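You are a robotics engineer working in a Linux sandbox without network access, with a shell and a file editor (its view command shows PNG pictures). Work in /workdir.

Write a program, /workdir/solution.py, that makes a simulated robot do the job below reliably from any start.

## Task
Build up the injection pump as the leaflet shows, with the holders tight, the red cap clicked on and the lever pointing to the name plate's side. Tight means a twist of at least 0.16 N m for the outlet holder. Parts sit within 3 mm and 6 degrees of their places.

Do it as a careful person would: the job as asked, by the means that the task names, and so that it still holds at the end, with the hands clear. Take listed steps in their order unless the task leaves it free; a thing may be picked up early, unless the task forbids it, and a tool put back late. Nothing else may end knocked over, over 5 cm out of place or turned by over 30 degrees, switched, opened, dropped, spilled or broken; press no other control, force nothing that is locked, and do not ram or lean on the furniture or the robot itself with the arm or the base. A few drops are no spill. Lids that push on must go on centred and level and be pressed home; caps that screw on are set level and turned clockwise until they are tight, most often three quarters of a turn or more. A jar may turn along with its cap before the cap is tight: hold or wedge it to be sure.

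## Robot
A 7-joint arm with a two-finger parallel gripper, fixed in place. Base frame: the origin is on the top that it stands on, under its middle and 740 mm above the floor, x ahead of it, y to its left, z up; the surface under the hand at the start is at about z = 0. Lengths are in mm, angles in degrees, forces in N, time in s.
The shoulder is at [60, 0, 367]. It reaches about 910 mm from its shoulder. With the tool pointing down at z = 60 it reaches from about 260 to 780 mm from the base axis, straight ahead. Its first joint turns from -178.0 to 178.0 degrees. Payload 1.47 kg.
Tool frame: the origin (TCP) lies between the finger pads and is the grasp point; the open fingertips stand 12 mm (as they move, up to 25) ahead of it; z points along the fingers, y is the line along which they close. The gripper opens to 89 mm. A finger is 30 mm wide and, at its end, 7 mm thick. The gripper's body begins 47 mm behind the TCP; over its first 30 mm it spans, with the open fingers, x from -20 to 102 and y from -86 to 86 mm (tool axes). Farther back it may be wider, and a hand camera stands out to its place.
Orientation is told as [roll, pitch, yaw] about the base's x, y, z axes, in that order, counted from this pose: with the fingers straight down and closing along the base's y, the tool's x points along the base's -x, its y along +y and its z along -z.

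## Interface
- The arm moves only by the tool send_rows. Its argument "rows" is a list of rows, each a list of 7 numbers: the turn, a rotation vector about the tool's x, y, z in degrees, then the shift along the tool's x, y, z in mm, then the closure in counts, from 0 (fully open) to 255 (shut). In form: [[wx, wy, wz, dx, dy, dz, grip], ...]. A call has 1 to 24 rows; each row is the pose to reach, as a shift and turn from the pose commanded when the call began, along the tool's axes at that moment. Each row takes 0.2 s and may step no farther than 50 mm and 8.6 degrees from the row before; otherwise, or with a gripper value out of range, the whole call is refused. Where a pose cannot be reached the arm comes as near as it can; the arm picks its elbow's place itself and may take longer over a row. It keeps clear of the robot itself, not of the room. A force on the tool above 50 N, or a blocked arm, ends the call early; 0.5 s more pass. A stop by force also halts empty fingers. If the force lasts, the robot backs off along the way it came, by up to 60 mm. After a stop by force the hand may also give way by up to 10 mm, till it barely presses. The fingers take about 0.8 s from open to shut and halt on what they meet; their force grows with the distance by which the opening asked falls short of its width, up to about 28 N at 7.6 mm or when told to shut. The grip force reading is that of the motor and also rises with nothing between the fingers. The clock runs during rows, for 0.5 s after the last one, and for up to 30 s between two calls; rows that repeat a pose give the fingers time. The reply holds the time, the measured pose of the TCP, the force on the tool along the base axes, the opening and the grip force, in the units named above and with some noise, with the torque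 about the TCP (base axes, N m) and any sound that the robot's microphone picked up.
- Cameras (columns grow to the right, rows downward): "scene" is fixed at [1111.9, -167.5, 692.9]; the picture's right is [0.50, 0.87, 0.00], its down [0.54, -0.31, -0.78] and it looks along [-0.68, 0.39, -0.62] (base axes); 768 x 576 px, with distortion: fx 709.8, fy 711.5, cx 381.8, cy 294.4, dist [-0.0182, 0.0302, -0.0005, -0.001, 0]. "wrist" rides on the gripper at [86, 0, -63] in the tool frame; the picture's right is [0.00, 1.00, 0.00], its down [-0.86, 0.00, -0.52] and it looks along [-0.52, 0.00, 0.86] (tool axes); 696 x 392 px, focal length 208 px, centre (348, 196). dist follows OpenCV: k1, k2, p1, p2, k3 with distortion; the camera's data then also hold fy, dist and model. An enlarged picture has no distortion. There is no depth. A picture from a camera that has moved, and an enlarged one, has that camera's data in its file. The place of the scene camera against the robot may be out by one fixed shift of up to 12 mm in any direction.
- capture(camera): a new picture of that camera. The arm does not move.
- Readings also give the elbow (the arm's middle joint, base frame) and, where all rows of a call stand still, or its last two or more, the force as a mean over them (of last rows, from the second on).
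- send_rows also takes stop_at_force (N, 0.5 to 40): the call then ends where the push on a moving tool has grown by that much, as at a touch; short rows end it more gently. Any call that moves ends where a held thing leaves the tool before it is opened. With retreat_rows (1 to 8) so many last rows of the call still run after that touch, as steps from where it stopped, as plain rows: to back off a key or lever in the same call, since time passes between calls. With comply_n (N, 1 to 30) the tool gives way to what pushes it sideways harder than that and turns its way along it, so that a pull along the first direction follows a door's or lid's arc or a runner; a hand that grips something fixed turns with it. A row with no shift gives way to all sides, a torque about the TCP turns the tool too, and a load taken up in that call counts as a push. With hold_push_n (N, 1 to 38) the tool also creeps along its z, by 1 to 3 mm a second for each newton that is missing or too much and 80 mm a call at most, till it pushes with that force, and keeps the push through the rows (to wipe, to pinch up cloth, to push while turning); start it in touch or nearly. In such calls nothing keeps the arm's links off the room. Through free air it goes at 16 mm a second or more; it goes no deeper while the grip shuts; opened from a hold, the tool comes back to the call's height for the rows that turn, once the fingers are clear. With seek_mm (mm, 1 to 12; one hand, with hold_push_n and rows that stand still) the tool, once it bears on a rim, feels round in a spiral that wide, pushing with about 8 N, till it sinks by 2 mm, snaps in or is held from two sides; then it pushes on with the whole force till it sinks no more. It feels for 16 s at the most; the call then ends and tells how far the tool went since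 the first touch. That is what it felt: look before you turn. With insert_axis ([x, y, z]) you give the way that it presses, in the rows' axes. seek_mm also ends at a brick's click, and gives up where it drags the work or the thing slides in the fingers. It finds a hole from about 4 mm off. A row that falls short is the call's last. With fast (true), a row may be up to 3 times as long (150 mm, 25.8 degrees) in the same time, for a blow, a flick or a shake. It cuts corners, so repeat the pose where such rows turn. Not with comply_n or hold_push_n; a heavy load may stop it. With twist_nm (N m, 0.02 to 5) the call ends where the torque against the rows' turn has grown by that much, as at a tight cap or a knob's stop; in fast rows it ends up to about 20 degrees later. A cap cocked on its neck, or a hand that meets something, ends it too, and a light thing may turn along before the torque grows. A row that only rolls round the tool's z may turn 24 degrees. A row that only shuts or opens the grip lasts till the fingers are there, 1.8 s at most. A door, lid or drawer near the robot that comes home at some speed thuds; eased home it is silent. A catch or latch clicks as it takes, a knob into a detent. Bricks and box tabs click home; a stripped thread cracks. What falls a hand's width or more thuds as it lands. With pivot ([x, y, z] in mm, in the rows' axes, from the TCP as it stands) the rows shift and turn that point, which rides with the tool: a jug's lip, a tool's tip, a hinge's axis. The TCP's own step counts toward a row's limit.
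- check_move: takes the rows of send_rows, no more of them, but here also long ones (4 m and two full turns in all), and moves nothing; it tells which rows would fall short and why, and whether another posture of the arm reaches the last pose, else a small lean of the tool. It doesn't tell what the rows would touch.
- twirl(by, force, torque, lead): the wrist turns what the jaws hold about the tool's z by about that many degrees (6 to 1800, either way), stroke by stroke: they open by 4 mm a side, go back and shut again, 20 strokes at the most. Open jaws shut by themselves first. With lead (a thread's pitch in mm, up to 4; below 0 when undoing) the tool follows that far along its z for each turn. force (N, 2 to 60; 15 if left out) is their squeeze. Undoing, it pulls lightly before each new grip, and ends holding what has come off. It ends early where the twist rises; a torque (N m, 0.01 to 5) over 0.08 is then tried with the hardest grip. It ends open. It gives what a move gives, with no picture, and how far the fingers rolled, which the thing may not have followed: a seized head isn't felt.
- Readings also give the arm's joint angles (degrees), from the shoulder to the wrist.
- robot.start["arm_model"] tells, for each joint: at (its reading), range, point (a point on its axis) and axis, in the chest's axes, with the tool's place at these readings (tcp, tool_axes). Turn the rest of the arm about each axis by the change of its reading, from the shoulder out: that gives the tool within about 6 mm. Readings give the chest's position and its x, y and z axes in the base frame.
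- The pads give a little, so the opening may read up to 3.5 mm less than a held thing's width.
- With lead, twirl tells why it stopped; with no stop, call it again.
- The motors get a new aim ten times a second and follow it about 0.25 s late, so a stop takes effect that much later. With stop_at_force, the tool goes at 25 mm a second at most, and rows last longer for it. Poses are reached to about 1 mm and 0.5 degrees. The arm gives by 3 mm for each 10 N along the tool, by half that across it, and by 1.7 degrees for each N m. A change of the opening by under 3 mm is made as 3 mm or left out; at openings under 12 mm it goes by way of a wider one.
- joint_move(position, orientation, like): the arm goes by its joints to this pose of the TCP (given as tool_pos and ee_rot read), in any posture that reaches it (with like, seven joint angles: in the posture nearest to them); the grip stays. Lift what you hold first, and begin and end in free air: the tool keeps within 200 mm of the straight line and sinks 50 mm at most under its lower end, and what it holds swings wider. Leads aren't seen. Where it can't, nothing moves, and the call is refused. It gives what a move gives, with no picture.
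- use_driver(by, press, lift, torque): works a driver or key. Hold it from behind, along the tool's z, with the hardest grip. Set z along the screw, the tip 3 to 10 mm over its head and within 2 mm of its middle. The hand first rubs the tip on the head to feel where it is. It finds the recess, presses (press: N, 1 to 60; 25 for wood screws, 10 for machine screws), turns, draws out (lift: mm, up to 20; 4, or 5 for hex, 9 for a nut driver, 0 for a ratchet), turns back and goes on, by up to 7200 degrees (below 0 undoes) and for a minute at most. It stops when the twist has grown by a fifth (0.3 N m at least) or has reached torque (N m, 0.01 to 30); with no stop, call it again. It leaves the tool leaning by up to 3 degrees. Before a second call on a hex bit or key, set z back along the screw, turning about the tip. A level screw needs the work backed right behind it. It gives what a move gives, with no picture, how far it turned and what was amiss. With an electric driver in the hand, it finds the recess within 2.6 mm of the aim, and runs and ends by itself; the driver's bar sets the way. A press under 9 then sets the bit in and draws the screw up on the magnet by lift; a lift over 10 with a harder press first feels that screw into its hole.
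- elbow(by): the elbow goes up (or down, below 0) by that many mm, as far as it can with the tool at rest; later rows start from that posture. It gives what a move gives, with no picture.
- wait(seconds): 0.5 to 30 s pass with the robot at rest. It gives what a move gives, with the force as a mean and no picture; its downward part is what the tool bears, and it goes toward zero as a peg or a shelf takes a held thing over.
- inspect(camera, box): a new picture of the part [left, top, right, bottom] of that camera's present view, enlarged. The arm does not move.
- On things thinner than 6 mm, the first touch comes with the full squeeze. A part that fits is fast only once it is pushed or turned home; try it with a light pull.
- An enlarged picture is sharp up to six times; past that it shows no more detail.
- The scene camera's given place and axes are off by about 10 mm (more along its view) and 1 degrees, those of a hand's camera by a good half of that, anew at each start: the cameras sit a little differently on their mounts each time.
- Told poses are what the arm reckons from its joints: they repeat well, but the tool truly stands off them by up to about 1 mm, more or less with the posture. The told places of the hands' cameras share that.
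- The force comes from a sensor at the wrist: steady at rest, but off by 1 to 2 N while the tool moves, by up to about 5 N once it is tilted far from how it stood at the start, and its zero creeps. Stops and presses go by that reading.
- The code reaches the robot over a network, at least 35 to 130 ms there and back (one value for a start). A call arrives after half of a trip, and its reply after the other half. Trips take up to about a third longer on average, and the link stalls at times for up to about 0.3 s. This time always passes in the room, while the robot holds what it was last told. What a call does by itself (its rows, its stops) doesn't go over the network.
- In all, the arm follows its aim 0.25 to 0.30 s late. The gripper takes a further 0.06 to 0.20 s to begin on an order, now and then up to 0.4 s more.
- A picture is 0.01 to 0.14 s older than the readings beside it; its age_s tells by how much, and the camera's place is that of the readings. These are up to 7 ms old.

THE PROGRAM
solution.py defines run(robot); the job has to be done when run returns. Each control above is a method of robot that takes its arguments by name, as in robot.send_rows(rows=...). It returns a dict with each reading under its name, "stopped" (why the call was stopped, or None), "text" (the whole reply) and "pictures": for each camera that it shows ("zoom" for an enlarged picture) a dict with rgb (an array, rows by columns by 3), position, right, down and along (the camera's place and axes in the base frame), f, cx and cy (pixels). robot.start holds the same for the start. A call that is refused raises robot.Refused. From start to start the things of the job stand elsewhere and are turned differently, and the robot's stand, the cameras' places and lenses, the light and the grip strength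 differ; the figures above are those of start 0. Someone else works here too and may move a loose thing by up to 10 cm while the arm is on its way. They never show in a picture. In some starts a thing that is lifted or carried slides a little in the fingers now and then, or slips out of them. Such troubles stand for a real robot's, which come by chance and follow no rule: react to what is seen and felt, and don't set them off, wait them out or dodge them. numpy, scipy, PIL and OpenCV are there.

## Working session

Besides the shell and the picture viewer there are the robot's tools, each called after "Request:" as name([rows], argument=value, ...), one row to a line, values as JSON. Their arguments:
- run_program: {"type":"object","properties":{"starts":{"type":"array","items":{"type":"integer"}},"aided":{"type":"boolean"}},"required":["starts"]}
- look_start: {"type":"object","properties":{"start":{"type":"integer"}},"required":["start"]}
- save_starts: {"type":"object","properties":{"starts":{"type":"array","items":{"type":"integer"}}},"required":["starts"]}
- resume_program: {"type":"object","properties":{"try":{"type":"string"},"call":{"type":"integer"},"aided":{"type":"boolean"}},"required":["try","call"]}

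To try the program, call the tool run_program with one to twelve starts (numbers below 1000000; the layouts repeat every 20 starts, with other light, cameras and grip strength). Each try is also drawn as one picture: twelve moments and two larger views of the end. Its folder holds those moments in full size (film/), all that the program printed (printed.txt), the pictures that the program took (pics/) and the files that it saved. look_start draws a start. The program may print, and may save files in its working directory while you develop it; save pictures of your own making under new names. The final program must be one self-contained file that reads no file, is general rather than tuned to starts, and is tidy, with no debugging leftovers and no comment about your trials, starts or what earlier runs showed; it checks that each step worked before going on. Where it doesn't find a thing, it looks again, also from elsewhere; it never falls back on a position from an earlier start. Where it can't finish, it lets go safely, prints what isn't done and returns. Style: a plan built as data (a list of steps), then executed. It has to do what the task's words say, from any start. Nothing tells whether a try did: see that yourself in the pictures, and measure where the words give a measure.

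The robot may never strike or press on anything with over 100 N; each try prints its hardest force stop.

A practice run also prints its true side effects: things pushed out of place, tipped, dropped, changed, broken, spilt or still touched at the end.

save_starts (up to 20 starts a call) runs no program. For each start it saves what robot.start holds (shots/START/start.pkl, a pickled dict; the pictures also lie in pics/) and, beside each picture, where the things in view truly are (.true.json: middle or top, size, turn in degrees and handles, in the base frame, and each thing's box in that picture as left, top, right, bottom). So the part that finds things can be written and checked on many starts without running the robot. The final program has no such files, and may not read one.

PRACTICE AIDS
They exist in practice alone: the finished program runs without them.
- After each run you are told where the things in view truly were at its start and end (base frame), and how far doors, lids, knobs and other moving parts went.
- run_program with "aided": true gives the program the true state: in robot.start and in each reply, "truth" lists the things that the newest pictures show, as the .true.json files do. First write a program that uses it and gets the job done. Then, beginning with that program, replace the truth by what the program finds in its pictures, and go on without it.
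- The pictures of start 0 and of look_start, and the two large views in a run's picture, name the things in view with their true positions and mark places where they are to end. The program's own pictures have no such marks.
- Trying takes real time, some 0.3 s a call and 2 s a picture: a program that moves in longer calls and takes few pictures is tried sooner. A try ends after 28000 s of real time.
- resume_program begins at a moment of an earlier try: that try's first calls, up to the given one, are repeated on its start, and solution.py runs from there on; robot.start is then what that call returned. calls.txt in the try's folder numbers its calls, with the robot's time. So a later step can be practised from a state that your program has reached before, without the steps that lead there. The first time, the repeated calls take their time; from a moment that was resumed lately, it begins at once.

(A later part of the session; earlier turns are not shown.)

```bash
cd /workdir; cat src/c_arm.py src/d_models.py
```

```text
# ---------------------------------------------------------- hand and arm

FULL_OPENING = 88.9
PAD_HALF_WIDTH, PAD_LENGTH = 15.0, 38.0
STAND = Thing(Shape(Box((-150, 141), (-136, 225), (68, 103)), cylinder(112, 0, 70),
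                    cylinder(66, 100, 430, (60, 0)), cylinder(32, 100, 500, (-115, 180))), np.eye(4))


def fingertip(opening):
    """How far the fingertips stand ahead of the TCP; they swing on a linkage."""
    return np.sqrt(55 ** 2 - (opening / 2 - 9) ** 2) - 29.7


@lru_cache(maxsize=None)
def hand(opening):
    """The gripper with its camera in the tool's axes, fingers first."""
    half, tip = opening / 2, fingertip(opening)
    finger = [(15, half, half + 7, tip - 14, tip), (15, half, half + 12, tip - 38, tip - 14),
              (14, half, half + 22, tip - 48, tip - 34), (12, half, half + 36, tip - 62, tip - 46),
              (12, 20, 54 + 0.42 * opening, -88, tip - 56)]
    return Shape(*(Box((-x, x), (side * inner, side * outer), (back, front))
                   for x, inner, outer, back, front in finger for side in (-1, 1)),
                 Box((-22, 22), (-52, 52), (-77, -47)), Box((-38, 38), (-52, 52), (-150, -77)),
                 Box((-60, -30), (-19, 19), (-130, -88)), Box((72, 108), (-20, 20), (-100, -58)),
                 Box((30, 85), (-10, 10), (-145, -90)), Box((-40, 40), (-60, 60), (-180, -150)))


@lru_cache(maxsize=None)
def hand_points(opening):
    """Points on the hand, and the room that each needs; only the fingers' ends may come close."""
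    pieces = hand(opening).pieces
    ends = np.vstack([piece.surface(5) for piece in pieces[:4]])
    rest = np.vstack([piece.surface(13) for piece in pieces[4:]])
    return np.vstack([ends, rest]), np.r_[np.zeros(len(ends)), np.full(len(rest), 3.0)]


def told_pose(reading):
    return shift(*reading["tool_pos"]) @ turn("xyz", reading["ee_rot"]) @ FINGERS_DOWN


class Kinematics:
    """The arm's joints, for many postures at once."""
    MARGINS = np.array([12, 12, 60, 10, 15, 28, 16])

    def __init__(self, start):
        model = start["arm_model"]
        chest = shift(*start["chest position"])
        chest[:3, :3] = np.transpose(start["chest axes"])
        self.home = np.array(model["at"], float)
        self.low, self.high = np.transpose(model["range"]) + np.array([self.MARGINS, -self.MARGINS])
        self.points = carry(chest, np.array(model["point"], float))
        self.axes = unit(np.array(model["axis"]) @ chest[:3, :3].T)
        self.tool = told_pose(start)

    def forward(self, postures):
        """The tool's poses, and each joint's point and axis."""
        pose = np.tile(np.eye(4), (len(postures), 1, 1))
        points, axes = [], []
        for point, axis, change in zip(self.points, self.axes, np.radians(postures - self.home).T):
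            points.append(pose[:, :3] @ np.r_[point, 1])
            axes.append(pose[:, :3, :3] @ axis)
            cross = np.zeros((4, 4))
            cross[:3] = np.c_[np.cross(np.eye(3), axis), np.cross(point, axis)]
            change = change[:, None, None]
            pose = pose @ (np.eye(4) + np.sin(change) * cross + (1 - np.cos(change)) * (cross @ cross))
        return pose @ self.tool, np.stack(points, 1), np.stack(axes, 1)

    def solve(self, poses, postures, rounds=30):
        """From given postures to ones that reach the poses, elbow up; also tells which are usable."""
        postures = np.array(postures, float)
        for round_ in range(rounds):
            tool, points, axes = self.forward(postures)
            spin = Rotation.from_matrix(poses[:, :3, :3] @ tool[:, :3, :3].swapaxes(1, 2)).as_rotvec()
            error = np.c_[(poses[:, :3, 3] - tool[:, :3, 3]) / 300, spin]
            jacobian = np.concatenate([np.cross(axes, tool[:, None, :3, 3] - points) / 300, axes], 2)
            wish = np.zeros_like(postures)
            if round_ < rounds - 5:
                wish[:, 2] = -0.15 * postures[:, 2]
                wish = np.radians(wish + 1.5 * (np.clip(postures, self.low + 14, self.high - 14) - postures))
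            rest = error - np.einsum("nj,njk->nk", wish, jacobian)
            damped = jacobian.swapaxes(1, 2) @ jacobian + 2e-3 * np.eye(6)
            step = np.degrees(wish + (jacobian @ np.linalg.solve(damped, rest[..., None]))[..., 0])
            postures += step / np.maximum(1, abs(step).max(1, keepdims=True) / 25)
        allowed = ((postures >= self.low) & (postures <= self.high)).all(1)
        return postures, allowed & (norm(error, axis=1) < 1e-3)

    def seeds(self, poses):
        """For each pose, postures to start solving from: the arm toward it, the wrist wound every way."""
        wrist = poses[:, :3] @ (0, 0, -240, 1) - self.points[0]
        wrists = grid([-80, 0, 80], [-120, 0, 120])
        seeds = np.tile([0.0, 15, 0, 110, 0, 55, 0], (len(poses), len(wrists), 1))
        seeds[..., 0] = np.degrees(np.arctan2(wrist[:, 1], wrist[:, 0]))[:, None]
        seeds[..., [4, 6]] = wrists
        return seeds

    def balls(self, postures):
        """The tool's poses, and centres of balls that fill the forearm and the wrist."""
        tool, points, axes = self.forward(postures)
        forearm = [points[:, 5] - back * axes[:, 4] for back in range(0, 350, 40)]
        motor = [points[:, 5] + side * axes[:, 5] for side in (-40, 40)]
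        flange = [points[:, 6] - back * axes[:, 6] for back in (30, 65, 100)]
        return tool, np.stack(forearm + motor + flange, 1)


class Arm:
    """The robot's controls, with moves planned round the things in the room."""
    LINK_RADIUS = 55.0
    WIDE_GAP, NARROW_GAP = 14.0, 4.0

    def __init__(self, robot, obstacles):
        self.robot, self.obstacles = robot, obstacles
        self.reading = robot.start
        self.kinematics = Kinematics(robot.start)
        self.opening = FULL_OPENING
        self.held = None
        self.at_rest = True

    @property
    def pose(self):
        return told_pose(self.reading)

    @property
    def posture(self):
        return np.array(self.reading["joint angles"], float)

    @property
    def width(self):
        return round(self.reading["grip_width"])

    def call(self, control, **arguments):
        self.reading = getattr(self.robot, control)(**arguments)
        self.at_rest = control == "wait"
        return self.reading

    def rest(self):
        if not self.at_rest:
            self.call("wait", seconds=0.5)

    def send(self, steps, **options):
        closure = float(np.clip(255 * (1 - self.opening / FULL_OPENING), 0, 255))
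        return self.call("send_rows", rows=[[*map(float, np.roll(step, 3)), closure] for step in steps], **options)

    def grip(self, opening):
        self.opening = opening
        return self.send([np.zeros(6)] * 2)["grip_width"]

    def line(self, target, stride=20.0, **options):
        """Moves straight to a pose; tells whether a force or a limit cut the move short."""
        way = between(self.pose, target)
        count = int(np.clip(np.ceil(max(norm(way[:3]) / stride, norm(way[3:]) / 5)), 1, 23))
        steps = [way * min(1, (number + 1) / count) for number in range(count + 1)]
        return bool(self.send(steps, **options)["stopped"])

    def trim(self, target):
        """Takes out what is left of the way to a pose, in free air."""
        for _ in range(4):
            way = between(self.pose, target)
            if norm(way[:3]) < 0.3 and norm(way[3:]) < 0.2:
                break
            self.line(target)

    def room(self, tools, opening, obstacles):
        """For each pose of the tool, the gap between the hand and the obstacles."""
        points, needs = hand_points(opening)
        return np.concatenate([(distance(obstacles, carry(tools[first:first + 100], points)) - needs).min(1)
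                               for first in range(0, len(tools), 100)])

    def link_room(self, postures):
        """For each posture, the gap between the arm's links and the room."""
        balls = self.kinematics.balls(postures)[1]
        gaps = distance(self.obstacles(), balls, self.LINK_RADIUS + Shape.FAR)
        return np.minimum(gaps, balls[..., 2]).min(1) - self.LINK_RADIUS

    def body_room(self, postures):
        """For each posture, the gap that the arm, the hand and its load keep from the room."""
        tools = self.kinematics.forward(postures)[0]
        points, needs = hand_points(self.width)
        if self.held:
            load = carry(self.held.pose, self.held.shape.surface())
            points, needs = np.vstack([points, load]), np.r_[needs, np.zeros(len(load))]
        points = carry(tools, points)
        gaps = np.minimum(distance(self.obstacles(), points), points[..., 2]) - needs
        return np.minimum(gaps.min(1), self.link_room(postures))

    def postures_for(self, poses, then=()):
        """For each pose the best posture and its cost, infinite where there is none.

        From that posture the arm can go on through the poses listed in then.
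        """
        seeds = self.kinematics.seeds(poses)
        count = seeds.shape[1]
        postures, usable = self.kinematics.solve(np.repeat(poses, count, 0), seeds.reshape(-1, 7))
        onward = postures.copy()
        for later in (poses, *then):
            live = np.flatnonzero(usable)
            if len(live):
                reached, good = self.kinematics.solve(later[live // count], onward[live], 12)
                usable[live] = good & (abs(reached - onward[live]).max(1) < 45) & (self.link_room(reached) > 10)
                onward[live] = reached
        cost = norm((postures - self.posture) * [2, 2, 2, 2, 1, 1, 0.5], axis=1) + abs(postures[:, 2])
        cost = np.where(usable, cost, np.inf).reshape(-1, count)
        return postures.reshape(-1, count, 7)[np.arange(len(poses)), cost.argmin(1)], cost.min(1)

    def raised(self, posture, rise):
        """A posture with the tool higher, and nearer to the base where it would be out of reach."""
        tool = self.kinematics.forward(posture[None])[0][0]
        inward = unit((self.kinematics.points[0] - tool[:3, 3]) * (1, 1, 0))
        poses = np.array([moved(tool, rise * (UP + share * inward)) for share in (0, 0.3, 0.8, -0.5)])
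        postures, usable = self.kinematics.solve(poses, np.tile(posture, (len(poses), 1)), 15)
        return postures[usable][0] if usable.any() else posture

    def leg_room(self, start, end, ends):
        """The smallest gap on a leg; a route may leave and reach a tight spot without being faulted for it."""
        postures = np.linspace(start, end, int(norm((end - start) * [12, 12, 8, 9, 5, 5, 3]) / 14) + 2)
        from_ends = norm(postures[:, None] - ends, axis=-1)
        allowance = np.maximum(self.WIDE_GAP + 1.5 - self.body_room(ends) - 2 * from_ends, 0).max(1)
        return (self.body_room(postures) + allowance).min()

    def routes(self, goal):
        """Lists of postures that lead to the goal, the more direct ones first."""
        start = self.posture
        yield [goal]
        for rise in (50, 110, 190, 290):
            above_start, above_goal = self.raised(start, rise), self.raised(goal, rise)
            yield [self.raised((start + goal) / 2, rise), goal]
            yield [above_start, goal]
            yield [above_goal, goal]
            yield [above_start, above_goal, goal]
            yield [above_start, self.raised((above_start + above_goal) / 2, rise), above_goal, goal]

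    def swing(self, start, end, target=None):
        """Goes by the joints, in halves where the tool would stray far from a straight line."""
        tools = self.kinematics.forward(np.linspace(start, end, 9))[0]
        places = tools[:, :3, 3]
        strays = norm(places - np.linspace(places[0], places[-1], 9), axis=1).max() > 110
        if strays or places[:, 2].min() < places[[0, -1], 2].min() - 30 or abs(end - start).max() > 160:
            self.swing(start, (start + end) / 2)
            return self.swing((start + end) / 2, end, target)
        target = tools[-1] if target is None else target
        angles = Rotation.from_matrix((target @ FINGERS_DOWN)[:3, :3]).as_euler("xyz", degrees=True)
        reply = self.call("joint_move", position=target[:3, 3].tolist(), orientation=angles.tolist(), like=end.tolist())
        if reply["stopped"]:
            raise Trouble(f"the arm was stopped on its way: {reply['stopped']}")

    def travel(self, target, posture):
        """Takes the tool through free air to a pose, in the given posture; tells whether there was a way."""
        ends = np.array([self.posture, posture])
        best, best_gap = None, self.NARROW_GAP
        for route in self.routes(posture):
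            legs = list(zip([ends[0]] + route, route))
            gap = min(self.leg_room(*leg, ends) for leg in legs)
            if gap > best_gap + 1:
                best, best_gap = legs, gap
            if gap >= self.WIDE_GAP:
                break
        if best is None:
            return False
        try:
            for start, end in best[:-1]:
                self.swing(start, end)
            self.swing(*best[-1], target)
        except self.robot.Refused:
            return False
        return True


# ------------------------------------------------- the pump and its bench
# Pump axes: the origin is on the bench under the middle port, x points to the
# governor's end, and the name plate is on the side of -y.

PORTS = [(-58, 0), (0, 0), (58, 0)]
NECK, SHAFT, DIPSTICK_HOLE = (128, 20), (128, -22), (-112, 0)
PUMP = Shape(
    Box((-130, 154), (-57, 57), (0, 6)), Box((-84, 92), (-35, 35), (6, 55)), Box((-87, 87), (-23, 23), (55, 94)),
    Box((-76, 76), (-28, -23), (60, 88)), Box((92, 150), (-41, 41), (6, 66)), Box((-132, -90), (-24, 24), (6, 66)),
    Box((-146, -132), (-24, 24), (10, 58)),
    *(cylinder(5.5, 6, 11, (x, y)) for x in (-120.5, 143.5) for y in (-47, 47)),
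    *(Lathe([(0, 94), (13.5, 94), (13.5, 104.8), (12.3, 106), (9.25, 106), (8.25, 105), (0, 105)], port)
      for port in PORTS),
    Lathe([(0, 66), (14.5, 66), (14.5, 70.6), (10, 70.6), (10, 79.8), (8.8, 81), (6.4, 81), (0, 76)], NECK),
    cylinder(9, 66, 71, SHAFT, exact=True), Box((124, 132), (-26, -18), (71, 85.7), exact=True),
    Lathe([(0, 65), (4.87, 66), (0, 66)], DIPSTICK_HOLE))
PUMP_MARKS = Shape(*(piece for piece in PUMP.pieces if piece.exact))
BENCH_TOP = Box((-240, 440), (-425, 330), (-30, 0))
NEIGHBOUR = Shape(Box((-460, -243), (-80, 30), (0, 8)), Box((-440, -252), (-72, 22), (0, 105)),
                  *(Box((-660, -220), (108 + 0.6 * z, 420), (z, z + 30)) for z in range(0, 270, 30)),
                  Box((-900, 900), (420, 900), (0, 900)))
SHEET = Shape(Box((-210, 210), (0, 297), (-1, 0), exact=True))
SHEET_AND_PROP = Shape(Box((-213, 213), (-14, 300), (-60, 3)), Box((-213, 213), (60, 200), (-170, -60)))
SHEET_LEAN = shift(z=11) @ turn("x", 59)


def ring_mark(radius, height, at):
    return Lathe([(0, height - 0.5), (radius, height), (0, height)], at)


BLOCK = Shape(Box((-75, 75), (-95, 95), (0, 46), exact=True), ring_mark(4, 46, (0, -75)),
              *(ring_mark(9, 46, (x, 75)) for x in (-50, 0, 50)))
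WOOD = (0.25, -0.33)


# --------------------------------------------------------------- the parts
# Every part has its origin at its lower end and z upward, as it sits in the pump.

@dataclass(eq=False)
class Band:
    """A place to grip: the pads close along the frame's y and touch along its z, over the span."""
    width: float
    span: tuple
    frame: np.ndarray = field(default_factory=shift)
    spins: range = range(1)
    tilts: range = range(-180, 180, 15)


@dataclass(eq=False)
class Kind:
    name: str
    shape: Shape
    tint: tuple          # log(red / green) and log(blue / green), less those of the bench
    rests: list          # tilt and origin's height of each way in which it lies or stands
    bands: list
    drop: float          # from this high above its seat it is guided home
    entry: float         # this high above its seat it first meets the pump
    round: bool = True
    heavy: bool = False

    @property
    def turns(self):
        """The turns about its own axis that leave it looking the same."""
        return np.array([turn("z", spin) for spin in range(0, 360 if self.round else 1, 15)])


def end_to_end(bottom, top):
    return Band(top - bottom, (-2, 2), shift(z=(bottom + top) / 2) @ turn("x", 90), range(0, 360, 180), range(1))


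ELEMENT = Kind(
    "pumping element",
    Shape(Lathe([(0, 0), (4, 0), (4, 11), (8, 11), (8, 37.5), (11.5, 37.5), (11.5, 51.4), (10.9, 52), (5.75, 52),
                 (4.75, 51), (4.75, 41), (0, 41)])),
    (0, 0), [(0, 0), (180, 52), (82, 5.8)], [Band(23, (37.5, 51.4)), end_to_end(0, 52)], drop=15, entry=38)
VALVE = Kind(
    "delivery valve",
    Shape(Lathe([(0, 0), (4.4, 0), (4.4, 9), (11.5, 9), (11.5, 20.4), (10.9, 21), (4.7, 21), (4.7, 30.5), (3.2, 32),
                 (0, 32)])),
    (0, 0), [(90, 11.5), (50, 3.4), (131, 23.5)], [Band(23, (9, 20.4))], drop=4, entry=9)
SPRING = Kind(
    "delivery spring", Shape(Lathe([(5.3, 0), (7.8, 0), (7.8, 21), (5.3, 21), (5.3, 0)])),
    (-0.35, 0.4), [(0, 0), (90, 7.8)], [Band(15.6, (0, 21))], drop=4, entry=11)
HOLDER = Kind(
    "outlet holder",
    Shape(Lathe([(0, 30), (13.85, 30), (13.85, 1), (14.85, 0), (16.8, 0), (16.8, 39), (14.8, 41), (0, 41)]),
          cylinder(15.3, 41, 68), Lathe([(0, 68), (6.9, 68), (6.9, 77), (5.5, 80), (0, 80)])),
    (0.1, -0.42), [(96.6, 21), (90, 16.8), (0, 0)], [Band(33.6, (0, 39))], drop=0, entry=54, heavy=True)
CAP = Kind(
    "red cap", Shape(Lathe([(0, 15), (10, 15), (10, 0), (14.5, 0), (14.5, 17), (12.5, 19), (0, 19)])),
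    (0.7, 0), [(0, 0), (180, 19), (90, 14.5)], [Band(29, (0, 17))], drop=2, entry=11)
LEVER = Kind(
    "lever",
    Shape(cylinder(11, 0, 14, exact=True), Box((-4.3, 4.3), (-4.3, 4.3), (13.9, 14), exact=True),
          Box((9, 46), (-5.6, 5.6), (0, 6)), Lathe([(0, 9), (5, 9), (5, 13), (3, 16), (0, 16)], (40, 0))),
    (0, 0), [(0, 0), (180, 15)],
    [Band(22, (0, 14), spins=range(0, 360, 30), tilts=range(-45, 46, 15)),
     Band(11.5, (-14, 14), shift(28, 0, 3) @ turn("y", 90), range(0, 360, 180))], drop=6, entry=16, round=False)
DIPSTICK = Kind(
    "dipstick",
    Shape(Lathe([(0, 0), (1.8, 0), (3, 1.2), (0, 1.2)]), cylinder(3, 1.2, 38),
          Lathe([(0, 38), (8, 38), (8, 41), (6.5, 41), (6.5, 62), (4.5, 64), (0, 64)])),
    (0.2, -0.9), [(93.7, 10.2), (0, 8), (180, 64)], [Band(13, (43, 62)), end_to_end(0, 64)], drop=18, entry=38)
KINDS = [ELEMENT, VALVE, SPRING, HOLDER, CAP, LEVER, DIPSTICK]
STATIONS = [(kind, shift(x, y, z)) for kind, y, z in ((VALVE, 25, 37), (SPRING, -25, 46)) for x in (-50, 0, 50)]
```

```bash
cd /workdir; cat src/e_camera.py src/f_plan.py src/g_bench.py src/h_grips.py
```

```text
# ------------------------------------------------------- the wrist camera

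def camera_pose(picture):
    pose = shift(*picture["position"])
    pose[:3, :3] = np.transpose([picture["right"], picture["down"], picture["along"]])
    return pose


class Camera:
    """Takes the wrist camera to where it sees a place well, and takes enlarged pictures."""
    AIM = 14.0  # from the tool's axis to the middle of the view that the fingers leave free

    def __init__(self, arm):
        self.arm = arm
        self.whole = View(arm.reading["pictures"]["wrist"], camera_pose(arm.reading["pictures"]["wrist"]))
        self.mount = self.told_mount = inv(arm.pose) @ self.whole.pose
        self.gains = np.ones(3)

    def picture(self, point, radius):
        """An enlarged picture of what lies within a radius of the point."""
        self.arm.rest()
        whole, pose = self.whole, self.arm.pose @ self.mount
        ball = point + radius * unit(grid(*[(-1, 0, 1)] * 3))
        pixels = np.clip(whole.project(carry(whole.pose @ inv(pose), ball)), 0, whole.size)
        half = np.clip((np.ptp(pixels, axis=0) / whole.size).max(), 1 / 6, 1) * whole.size / 2
        centre = np.clip((pixels.min(0) + pixels.max(0)) / 2, half, whole.size - half)
        box = np.r_[centre - half, centre + half].tolist()
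        return View(self.arm.robot.inspect(camera="wrist", box=box)["pictures"]["zoom"], pose, self.gains)

    def balance(self, points):
        """Takes out the colour cast, given a table of points that are mostly on something grey."""
        view = self.picture(points.mean((0, 1)), 120)
        grey = np.median(view.colours(points)[view.shows(points)], 0) / self.gains
        self.gains = grey.mean() / grey

    def viewpoints(self, point, away, slant):
        """Poses of the tool from which the camera sees the point at this slant and distance."""
        back = shift(z=away) @ turn("y", self.AIM) @ FINGERS_DOWN @ shift(*-self.mount[:3, 3])
        return np.array([shift(*point) @ turn("ZYZ", (bearing, slant, spin)) @ back
                         for bearing in (range(0, 360, 45) if slant else [0]) for spin in range(0, 360, 45)])

    def face(self, point, away, covers=(), unlike=(), slants=(0, 17, 34, 48), side=np.zeros(3)):
        """Goes where nothing covers the point, to one side of it, with the tool turned far from its poses in unlike."""
        for slant in slants:
            tools = self.viewpoints(point, away, slant)
            tools = tools[self.arm.room(tools, self.arm.width, self.arm.obstacles()) > 20]
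            around = point + 12 * grid((-1, 1), (-1, 1), [0])
            tools = tools[[not hidden(around, eye, covers, 0.8 * away).any() for eye in (tools @ self.mount)[:, :3, 3]]]
            if not len(tools):
                continue
            postures, costs = self.arm.postures_for(tools)
            costs -= [6 * min((norm(between(other, tool)[3:]) for other in unlike), default=0) for tool in tools]
            costs -= 3 * ((tools @ self.mount)[:, :3, 3] - point) @ side
            for best in np.argsort(costs)[:3]:
                if np.isfinite(costs[best]) and self.arm.travel(tools[best], postures[best]):
                    return
        raise Trouble("no place to look from")

    def calibrate(self, tools, seen):
        """Finds the true mount from poses of the tool and the pump's poses before the camera there.

        Gives the pump's pose and how well the sights agree on it.
        """
        marks = np.array([(*DIPSTICK_HOLE, 66), (*PORTS[0], 106), (*PORTS[2], 106), (*NECK, 81), (*SHAFT, 85)], float)
        first = tools[0] @ self.mount @ seen[0]
        level = shift(*first[:2, 3]) @ turn("z", np.degrees(np.arctan2(first[1, 0], first[0, 0])))
        leeway = np.r_[10, 10, 15, 1, 1, 1, 50, 50, 0.7, 0.1, 0.1, 10]

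        def misfit(change):
            errors = carry(np.array(tools) @ self.told_mount @ twist(change[:6]) @ seen - level @ twist(change[6:]), marks)
            return np.r_[errors.ravel(), change / leeway]

        fit = least_squares(misfit, np.zeros(12), loss="soft_l1")
        self.mount = self.told_mount @ twist(fit.x[:6])
        return level @ twist(fit.x[6:]), np.sqrt(np.mean(fit.fun[:-12] ** 2))


def green_spots(scene):
    """Places where the scene camera sees green standing out, the likeliest first."""
    ticks = np.arange(-800, 801, 4.0)
    places = grid(ticks, ticks, [55]).reshape(len(ticks), -1, 3)
    plan = scene.colours(places)
    red, green, blue = np.moveaxis(np.log((plan + 8) / (cv2.medianBlur(plan.astype(np.uint8), 75) + 8.0)), -1, 0)
    off_axis = norm(places - scene.onto(scene.centre, places[0, 0]), axis=-1)
    weight = np.clip((np.minimum(green - red, green - blue) - 0.04) / 0.1, 0, 1) * (green < 0) * scene.shows(places)
    weight *= np.exp(-(off_axis / 600) ** 2) * (abs(norm(places, axis=-1) - 500) < 300)
    for _ in range(3):
        spot = places[np.unravel_index(cv2.GaussianBlur(weight, (0, 0), 15).argmax(), weight.shape)]
        for _ in range(3):
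            near = norm(places - spot, axis=-1) < 170
            spot = np.average(places[near], 0, weight[near] + 1e-9)
        weight[near] = 0
        yield spot




# ------------------------------------------------------------------ the job

@dataclass(eq=False)
class Step:
    """One part to fit. Its seat is in the pump's axes; finish tells what is done to it there."""
    name: str
    kind: Kind
    seat: np.ndarray
    finish: str = "nothing"


PLAN = [Step(f"{kind.name} {number}", kind, shift(*port, height), finish)
        for kind, height, finish in ((ELEMENT, 68.7, "nothing"), (VALVE, 111.7, "nothing"), (SPRING, 132.7, "nothing"),
                                     (HOLDER, 100, "tighten"))
        for number, port in enumerate(PORTS, 1)]
PLAN += [Step("lever", LEVER, shift(*SHAFT, 71) @ turn("z", -90)),
         Step("red cap", CAP, shift(*NECK, 70.6), "press"),
         Step("dipstick", DIPSTICK, shift(*DIPSTICK_HOLE, 28))]
# --------------------------------------------- what is where on the bench

UNKNOWN_ROOM = Thing(Shape(Box((-1200, 1200), (-1200, 1200), (0, 270))), np.eye(4))
SURVEY_SPOTS = grid([-170, 15, 200, 385], [-270, -80, 110], [20])[[0, 1, 2, 5, 4, 3, 6, 7, 8, 11, 10, 9]]


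def spun(shape, pose, degrees):
    return about_middle(shape, pose, [turn("z", value) for value in degrees])


class Bench:
    """Finds the things on the bench and keeps track of them."""

    def __init__(self, robot):
        self.arm = Arm(robot, self.obstacles)
        self.camera = Camera(self.arm)
        self.scenery = [UNKNOWN_ROOM]
        self.pump = self.block = None
        self.loose, self.fitted = [], []

    def obstacles(self, but=None):
        things = [STAND, *self.scenery, self.pump, self.block, *self.loose, *self.fitted]
        return [thing for thing in things if thing and thing is not but]

    def covers(self, but=None):
        """What may stand in front of a thing in a picture."""
        fingers = Thing(Shape(*hand(self.arm.width).pieces[:10]), self.arm.pose)
        load = [replace(self.arm.held, pose=self.arm.pose @ self.arm.held.pose)] if self.arm.held else []
        return [thing for thing in self.obstacles(but) + [fingers] + load if thing is not UNKNOWN_ROOM]

    def at(self, *place):
        """A point given in the pump's axes."""
        return self.pump.pose[:3] @ (*place, 1)

    def spot_pump(self):
        """The pump's rough pose."""
        picture = self.arm.robot.capture(camera="scene")["pictures"]["scene"]
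        for spot in green_spots(View(picture, camera_pose(picture))):
            self.camera.face(spot, 340)
            view, pose = self.camera.picture(spot, 260), shift(*spot[:2])
            for spins, reach in ((range(0, 360, 5), 110), (range(-9, 10, 3), 30), (range(-4, 5, 2), 12)):
                score, pose = search(view, PUMP, spun(PUMP, pose, spins), reach, 3.0)
            if score > 0.35:
                return pose
        raise Trouble("the pump is nowhere to be seen")

    def sight_pump(self, pose, rough):
        """The share of the pump's edges that were found from here, and its pose as it appears."""
        if rough:
            view = self.camera.picture(Thing(PUMP, pose).middle, 170)
            _, pose = search(view, PUMP, [pose], 40, 2.5)
            ray = unit(view.eye - Thing(PUMP_MARKS, pose).middle)
            guesses = [search(view, PUMP_MARKS, spun(PUMP, moved(pose, step * ray), range(-3, 4)), 8, 1.0)[1]
                       for step in range(-28, 29, 4)]
            _, pose = best_of(refine([view], PUMP, guess, (5, 5, 5, 0.4, 0.4, 1), reaches=(3, 2.5, 2, 1.5))
                              for guess in guesses)
        places = carry(pose, np.array([(-85, 0, 88), (29, 0, 102), (128, 0, 78)], float))
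        views = [self.camera.picture(place, 44) for place in places]
        guesses = [search(views[1], PUMP_MARKS, [moved(pose, rise * UP)], 4, 0.5)[1] for rise in (-3, 0, 3)]
        return best_of(refine(views, PUMP, guess, (3, 3, 5, 1, 1, 1)) for guess in guesses + [pose])

    def find_pump(self):
        """Finds the pump, and from several views of it also how the wrist camera sits on its mount."""
        pose, sights, tried = self.spot_pump(), [], []
        for slant in (0, 0, 30, 30, 30, 0, 15, 30, 15, 0):
            self.camera.face(carry(pose, np.array([(8.0, 0, 85)]))[0], 300 + 2 * slant, unlike=tried, slants=(slant, 15))
            tried.append(self.arm.pose)
            share, seen = self.sight_pump(pose, rough=len(sights) < 2)
            print("%.2f" % share, end=" ")
            if share > 0.6:
                sights.append((share, self.arm.pose, inv(self.arm.pose @ self.camera.mount) @ seen))
                pose, disagreement = self.camera.calibrate(*list(zip(*sights))[1:])
                if disagreement > 0.45:
                    sights.pop(np.argmin([sight[0] for sight in sights]))
                elif len(sights) == 5:
                    self.pump = Thing(PUMP, pose)
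                    return
        raise Trouble("the pump could not be measured")

    def find_leaflet(self):
        for away in (520, 450, 600):
            middle = self.at(30, 230, 135)
            self.camera.face(middle, away, slants=(38, 25), side=-self.pump.pose[:3, 1])
            view = self.camera.picture(middle, 0.63 * away)
            feet = [self.pump.pose @ shift(x, y) @ SHEET_LEAN for x, y in grid(range(-50, 111, 40), range(90, 211, 30))]
            _, pose = best_of(search(view, SHEET, spun(SHEET, foot, range(-14, 15, 2)), 25, 4.0) for foot in feet)
            score, pose = search(view, SHEET, spun(SHEET, pose, range(-2, 3)), 12, 3.0)
            print("leaflet %.2f" % score)
            if score > 0.7:
                return Thing(SHEET_AND_PROP, pose)
        raise Trouble("the leaflet is nowhere to be seen")

    def find_block(self):
        """Finds the block and the valves and springs that still stand on it."""
        for x, y in ((300, -25), (300, -170), (330, 110), (120, -200)):
            pose = self.pump.pose @ shift(x, y)
            self.camera.face(pose[:3, 3], 420, [STAND])
            view = self.camera.picture(pose[:3, 3], 230)
            for spins, reach in ((range(0, 360, 4), 140), ((-3, -1.5, 0, 1.5, 3, 177, 178.5, 180, 181.5, 183), 15)):
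                score, pose = search(view, BLOCK, spun(BLOCK, pose, spins), reach, 2.0, WOOD)
            view = self.camera.picture(Thing(BLOCK, pose).middle, 125)
            share, pose = refine([view], BLOCK, pose, (4, 4, 0.1, 0.05, 0.05, 2), reaches=(4, 2.5, 1.5, 1))
            print("block %.2f %.2f" % (score, share))
            if score > 0.7 and share > 0.5:
                self.block = Thing(BLOCK, pose)
                stock = [Thing(kind.shape, pose @ place, kind) for kind, place in STATIONS]
                self.loose += [part for part in stock if evidence(view, part, self.covers()).edges > 0.3]
                return
        raise Trouble("the parts block is nowhere to be seen")

    def guesses(self, view, pixel, kind):
        """The poses in which a part of this kind, at rest on the bench, best explains the picture round a pixel."""
        for tilt, height in kind.rests:
            pose = shift(z=height) @ turn("y", tilt)
            middle = Thing(kind.shape, pose).middle
            pose = moved(pose, view.onto(pixel, middle) - middle)
            turns = not (kind.round and tilt % 180 == 0)
            for spins, reach, cell in ((range(0, 360, 15), kind.shape.radius, 1.5), (range(-9, 10, 3), 4, 0.8)):
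                poses = spun(kind.shape, pose, spins if turns else [0])
                score, pose = search(view, kind.shape, poses, reach, cell, kind.tint)
                if score < 0.45:
                    break
            else:
                yield pose

    def identify(self, view, point):
        """The part that best explains what shows at a point, if there is one."""
        best, best_weight, covers = None, 0, self.covers()
        near = view.colours((point + grid(np.arange(-20, 21), np.arange(-20, 21), [0]))[None])
        for kind in KINDS:
            if (likeness(near, kind.tint) > 0.5).mean() < 0.02:
                continue
            for guess in self.guesses(view, view.project(point), kind):
                _, pose = refine([view], kind.shape, guess, (2, 2, 0.3, 0.5, 0.5, 4), covers, reaches=(2, 1.5, 1))
                part = Thing(kind.shape, pose, kind)
                seen = evidence(view, part, covers)
                gaps = distance(covers, carry(pose, kind.shape.surface()))
                clear = gaps.min() > -2.2 and np.mean(gaps < 1) < 0.15
                weight = (seen.edges - 0.35) * seen.length * np.sqrt(seen.colour)
                LOG.append((point, part, seen, clear, weight))
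                if clear and seen.shown > 0.5 and seen.colour > 0.25 and weight > best_weight:
                    best, best_weight = part, weight
        return best

    def scan(self, view, spot, radius):
        """Brings the list of loose parts up to date from a picture of the bench round a spot."""
        for part in [part for part in self.loose if norm((part.middle - spot)[:2]) < radius]:
            covers = self.covers(but=part)
            _, pose = refine([view], part.shape, part.pose, (1, 1, 0.5, 0.5, 0.5, 2), covers, reaches=(2, 1.5, 1))
            seen = evidence(view, replace(part, pose=pose), covers)
            if seen.shown > 0.6 and seen.edges < 0.25:
                self.loose.remove(part)
        ticks = np.arange(-radius, radius, 0.8)
        places = (spot * (1, 1, 0) + grid(ticks, ticks, [10])).reshape(len(ticks), -1, 3)
        plan = view.colours(places)
        unexplained = norm(edge_directions(plan - cv2.GaussianBlur(plan, (0, 0), 3)), axis=-1) > 0.6
        below = carry(inv(self.pump.pose), view.onto(view.project(places), np.zeros(3)))
        unexplained &= (BENCH_TOP.distance(below - 15 * UP) < -4) & view.shows(places, border=14)
        explained = self.covers()
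        for _ in range(12):
            unexplained &= cv2.dilate(view.colours(places, view.silhouettes(explained)), np.ones((11, 11))) == 0
            _, amount, _, (column, row) = cv2.minMaxLoc(cv2.GaussianBlur(unexplained.astype(np.float32), (0, 0), 10))
            if amount < 0.05:
                break
            part = self.identify(view, places[row, column])
            explained = [part] if part else []
            self.loose += explained
            unexplained &= norm(places - places[row, column], axis=-1) > 16

    def look_around(self, spot, away=420, radius=135):
        self.camera.face(spot, away, [STAND])
        self.scan(self.camera.picture(spot, radius), spot, radius)

    def survey(self):
        """Forgets the loose things and finds them anew."""
        scenery, self.scenery = self.scenery, self.scenery + [UNKNOWN_ROOM]
        self.loose, self.block = [], None
        try:
            self.find_block()
            for spot in carry(self.pump.pose, SURVEY_SPOTS):
                self.look_around(spot)
        finally:
            self.scenery = scenery

    def explore(self):
        self.find_pump()
        self.camera.balance(carry(self.pump.pose, grid(range(-100, 150, 5), range(-170, -65, 5), [0]))[None])
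        self.scenery = [self.find_leaflet(), Thing(NEIGHBOUR, self.pump.pose)]
        self.survey()


LOG = []


# ------------------------------------------------------ choosing the grips

LIFT = 70.0           # the hand comes down on a part, and leaves with it, over this height
LEAST_GAP = 1.4


@dataclass
class Hold:
    """A way to hold a part: the tool's pose in the part's axes."""
    cost: float
    tool: np.ndarray
    width: float


def pad_places(band, tilt):
    """Poses of the tool in the band's axes, with the pads further and less far over the band."""
    tip, facing = fingertip(band.width), turn("y", tilt) @ FINGERS_DOWN
    corners = carry(facing, grid((-PAD_HALF_WIDTH, PAD_HALF_WIDTH), [0], (tip - PAD_LENGTH, tip)))
    side = 1 if facing[0, 2] > -1e-6 else -1
    for past, low in grid((4, 6, 9, 12, 15), (-9, -5, -2, 2, 4, 6, 10, 16)):
        yield moved(facing, (side * (past - (side * corners[:, 0]).max()), 0, band.span[0] + low - corners[:, 2].min()))


@lru_cache(maxsize=None)
def holds(kind):
    """The holds in which the pads bear on a band and nothing else touches the part, the firmest first."""
    found = []
    for band in kind.bands:
        tip, fingers = fingertip(band.width), hand(band.width)
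        axis = grid([0], [0], np.arange(*band.span, 0.5))
        for tilt in band.tilts:
            for place in pad_places(band, tilt):
                x, _, z = carry(inv(place), axis).T
                touching = (abs(x) < PAD_HALF_WIDTH - 1) & (z < tip - 1) & (z > tip - PAD_LENGTH + 3)
                contact = 0.5 * touching.sum()
                if contact < (15 if kind.heavy else min(5, np.ptp(band.span) - 1)):
                    continue
                for spin in band.spins:
                    tool = band.frame @ turn("z", spin) @ place
                    body = carry(inv(tool), kind.shape.surface(3.0))
                    gaps = fingers.distance(body, far=5)
                    if gaps.min() > -0.3 and (gaps[body[:, 2] < tip - PAD_LENGTH] > 2).all():
                        cost = ((60 if kind.heavy else 12) / contact + abs(x[touching].mean()) / 25
                                + angle(tool[:3, 2], -UP) / 60 + (tip - z[touching].mean()) / 60)
                        found.append(Hold(cost, tool, band.width))
    return sorted(found, key=lambda hold: hold.cost)


def way_up(tools):
    """The steepest way up along which the pads slide past what is between them."""
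    across = tools[..., :3, 1]
    return unit(UP - across * across[..., 2:])


@dataclass
class Approach:
    """A working pose of the tool, and the posture in which the arm comes down to it."""
    cost: float
    tool: np.ndarray
    posture: np.ndarray
    opening: float
    rise: float

    @property
    def above(self):
        return moved(self.tool, self.rise * way_up(self.tool))


class Planner:
    """Finds how a part can be taken so that it can also be put where it is wanted."""

    def __init__(self, bench):
        self.bench, self.arm = bench, bench.arm
        self.failed = []

    def gaps(self, tools, width, opening, rise, obstacles):
        """For each working pose, the hand's gaps above the bench and from things at several heights over it."""
        corners = np.vstack([Shape(piece).corners for size in (width, opening) for piece in hand(size).pieces])
        gaps = [np.where((tools[:, 2, 2] < 0.1) & (way_up(tools)[:, 2] > 0.7), carry(tools, corners)[..., 2].min(1), 0)]
        for height, size in ((0, opening), (0, width), (12, opening), (25, opening), (45, opening), (rise, opening)):
            live = np.min(gaps, 0) > LEAST_GAP
            gaps.append(np.zeros(len(tools)))
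            if live.any():
                gaps[-1][live] = self.arm.room(moved(tools[live], height * way_up(tools[live])), size, obstacles)
        return np.array(gaps)

    def approaches(self, tools, extra, width, rise, part=None):
        """For each row of a table of working poses, the best approach to one of them, or None."""
        flat, obstacles = tools.reshape(-1, 4, 4), self.bench.obstacles(but=part)
        costs, openings = np.full(len(flat), np.inf), np.zeros(len(flat))
        for slack, price in ((11, 0), (5, 1)):
            rated = np.flatnonzero(np.repeat(costs.reshape(tools.shape[:2]).min(1) > 2.5, tools.shape[1]))
            if len(rated):
                gaps = self.gaps(flat[rated], width, round(width + slack), rise, obstacles)
                cost = price + (1.2 / np.maximum(gaps, 0.1)).sum(0) + angle(flat[rated, :3, 2], -UP) / 120
                better = (gaps.min(0) > LEAST_GAP) & (cost < costs[rated])
                costs[rated[better]], openings[rated[better]] = cost[better], round(width + slack)
        costs += np.broadcast_to(extra, tools.shape[:2]).ravel()
        for other in self.failed:
            costs[(norm(flat[:, :3, 3] - other[:3, 3], axis=1) < 25) & (norm(flat - other, axis=1)[:, :3].max(1) < 0.2)] += 5
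        live, postures = np.flatnonzero(np.isfinite(costs)), np.zeros((len(flat), 7))
        if len(live):
            postures[live], efforts = self.arm.postures_for(moved(flat[live], rise * way_up(flat[live])), [flat[live]])
            costs[live] += efforts / 500
        best = costs.reshape(tools.shape[:2]).argmin(1) + tools.shape[1] * np.arange(len(tools))
        return [Approach(costs[at], flat[at], postures[at], openings[at], rise) if np.isfinite(costs[at]) else None
                for at in best]

    def deliveries(self, kind, tools, width, goal, part=None):
        """For each pose of the tool in the part's axes, the best approach that takes the part to the goal."""
        places = [(moved(pose @ spin, drop * UP), drop / 8) for pose in goal.poses for spin in kind.turns
                  for drop in goal.drops]
        poses, extra = map(np.array, zip(*places))
        return self.approaches(poses @ tools[:, None], extra, width, goal.rise, part)

    def pickup(self, part, goal, better_than=np.inf):
        """The cheapest approach to a part from which it can be taken to the goal, and the width gripped."""
        kind, best = part.kind, None
        for width in {band.width for band in kind.bands}:
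            listed, batch = [hold for hold in holds(kind) if hold.width == width], 8 if kind.round else 60
            for first in range(0, len(listed), batch):
                if listed[first].cost + 2 > better_than:
                    break
                tools = np.array([hold.tool for hold in listed[first:first + batch]])
                picks = self.approaches(part.pose @ kind.turns @ tools[:, None], 0, width, LIFT, part)
                live = [at for at, pick in enumerate(picks) if pick]
                for at, put in zip(live, self.deliveries(kind, tools[live], width, goal, part) if live else []):
                    cost = listed[first + at].cost + picks[at].cost + (put.cost if put else np.inf)
                    if cost < better_than:
                        best, better_than = (replace(picks[at], cost=cost), width), cost
        return best


@dataclass
class Goal:
    """Poses for a part, any of which will do; it may be let go from the heights in drops."""
    poses: list
    drops: tuple = (0,)
    rise: float = LIFT
```

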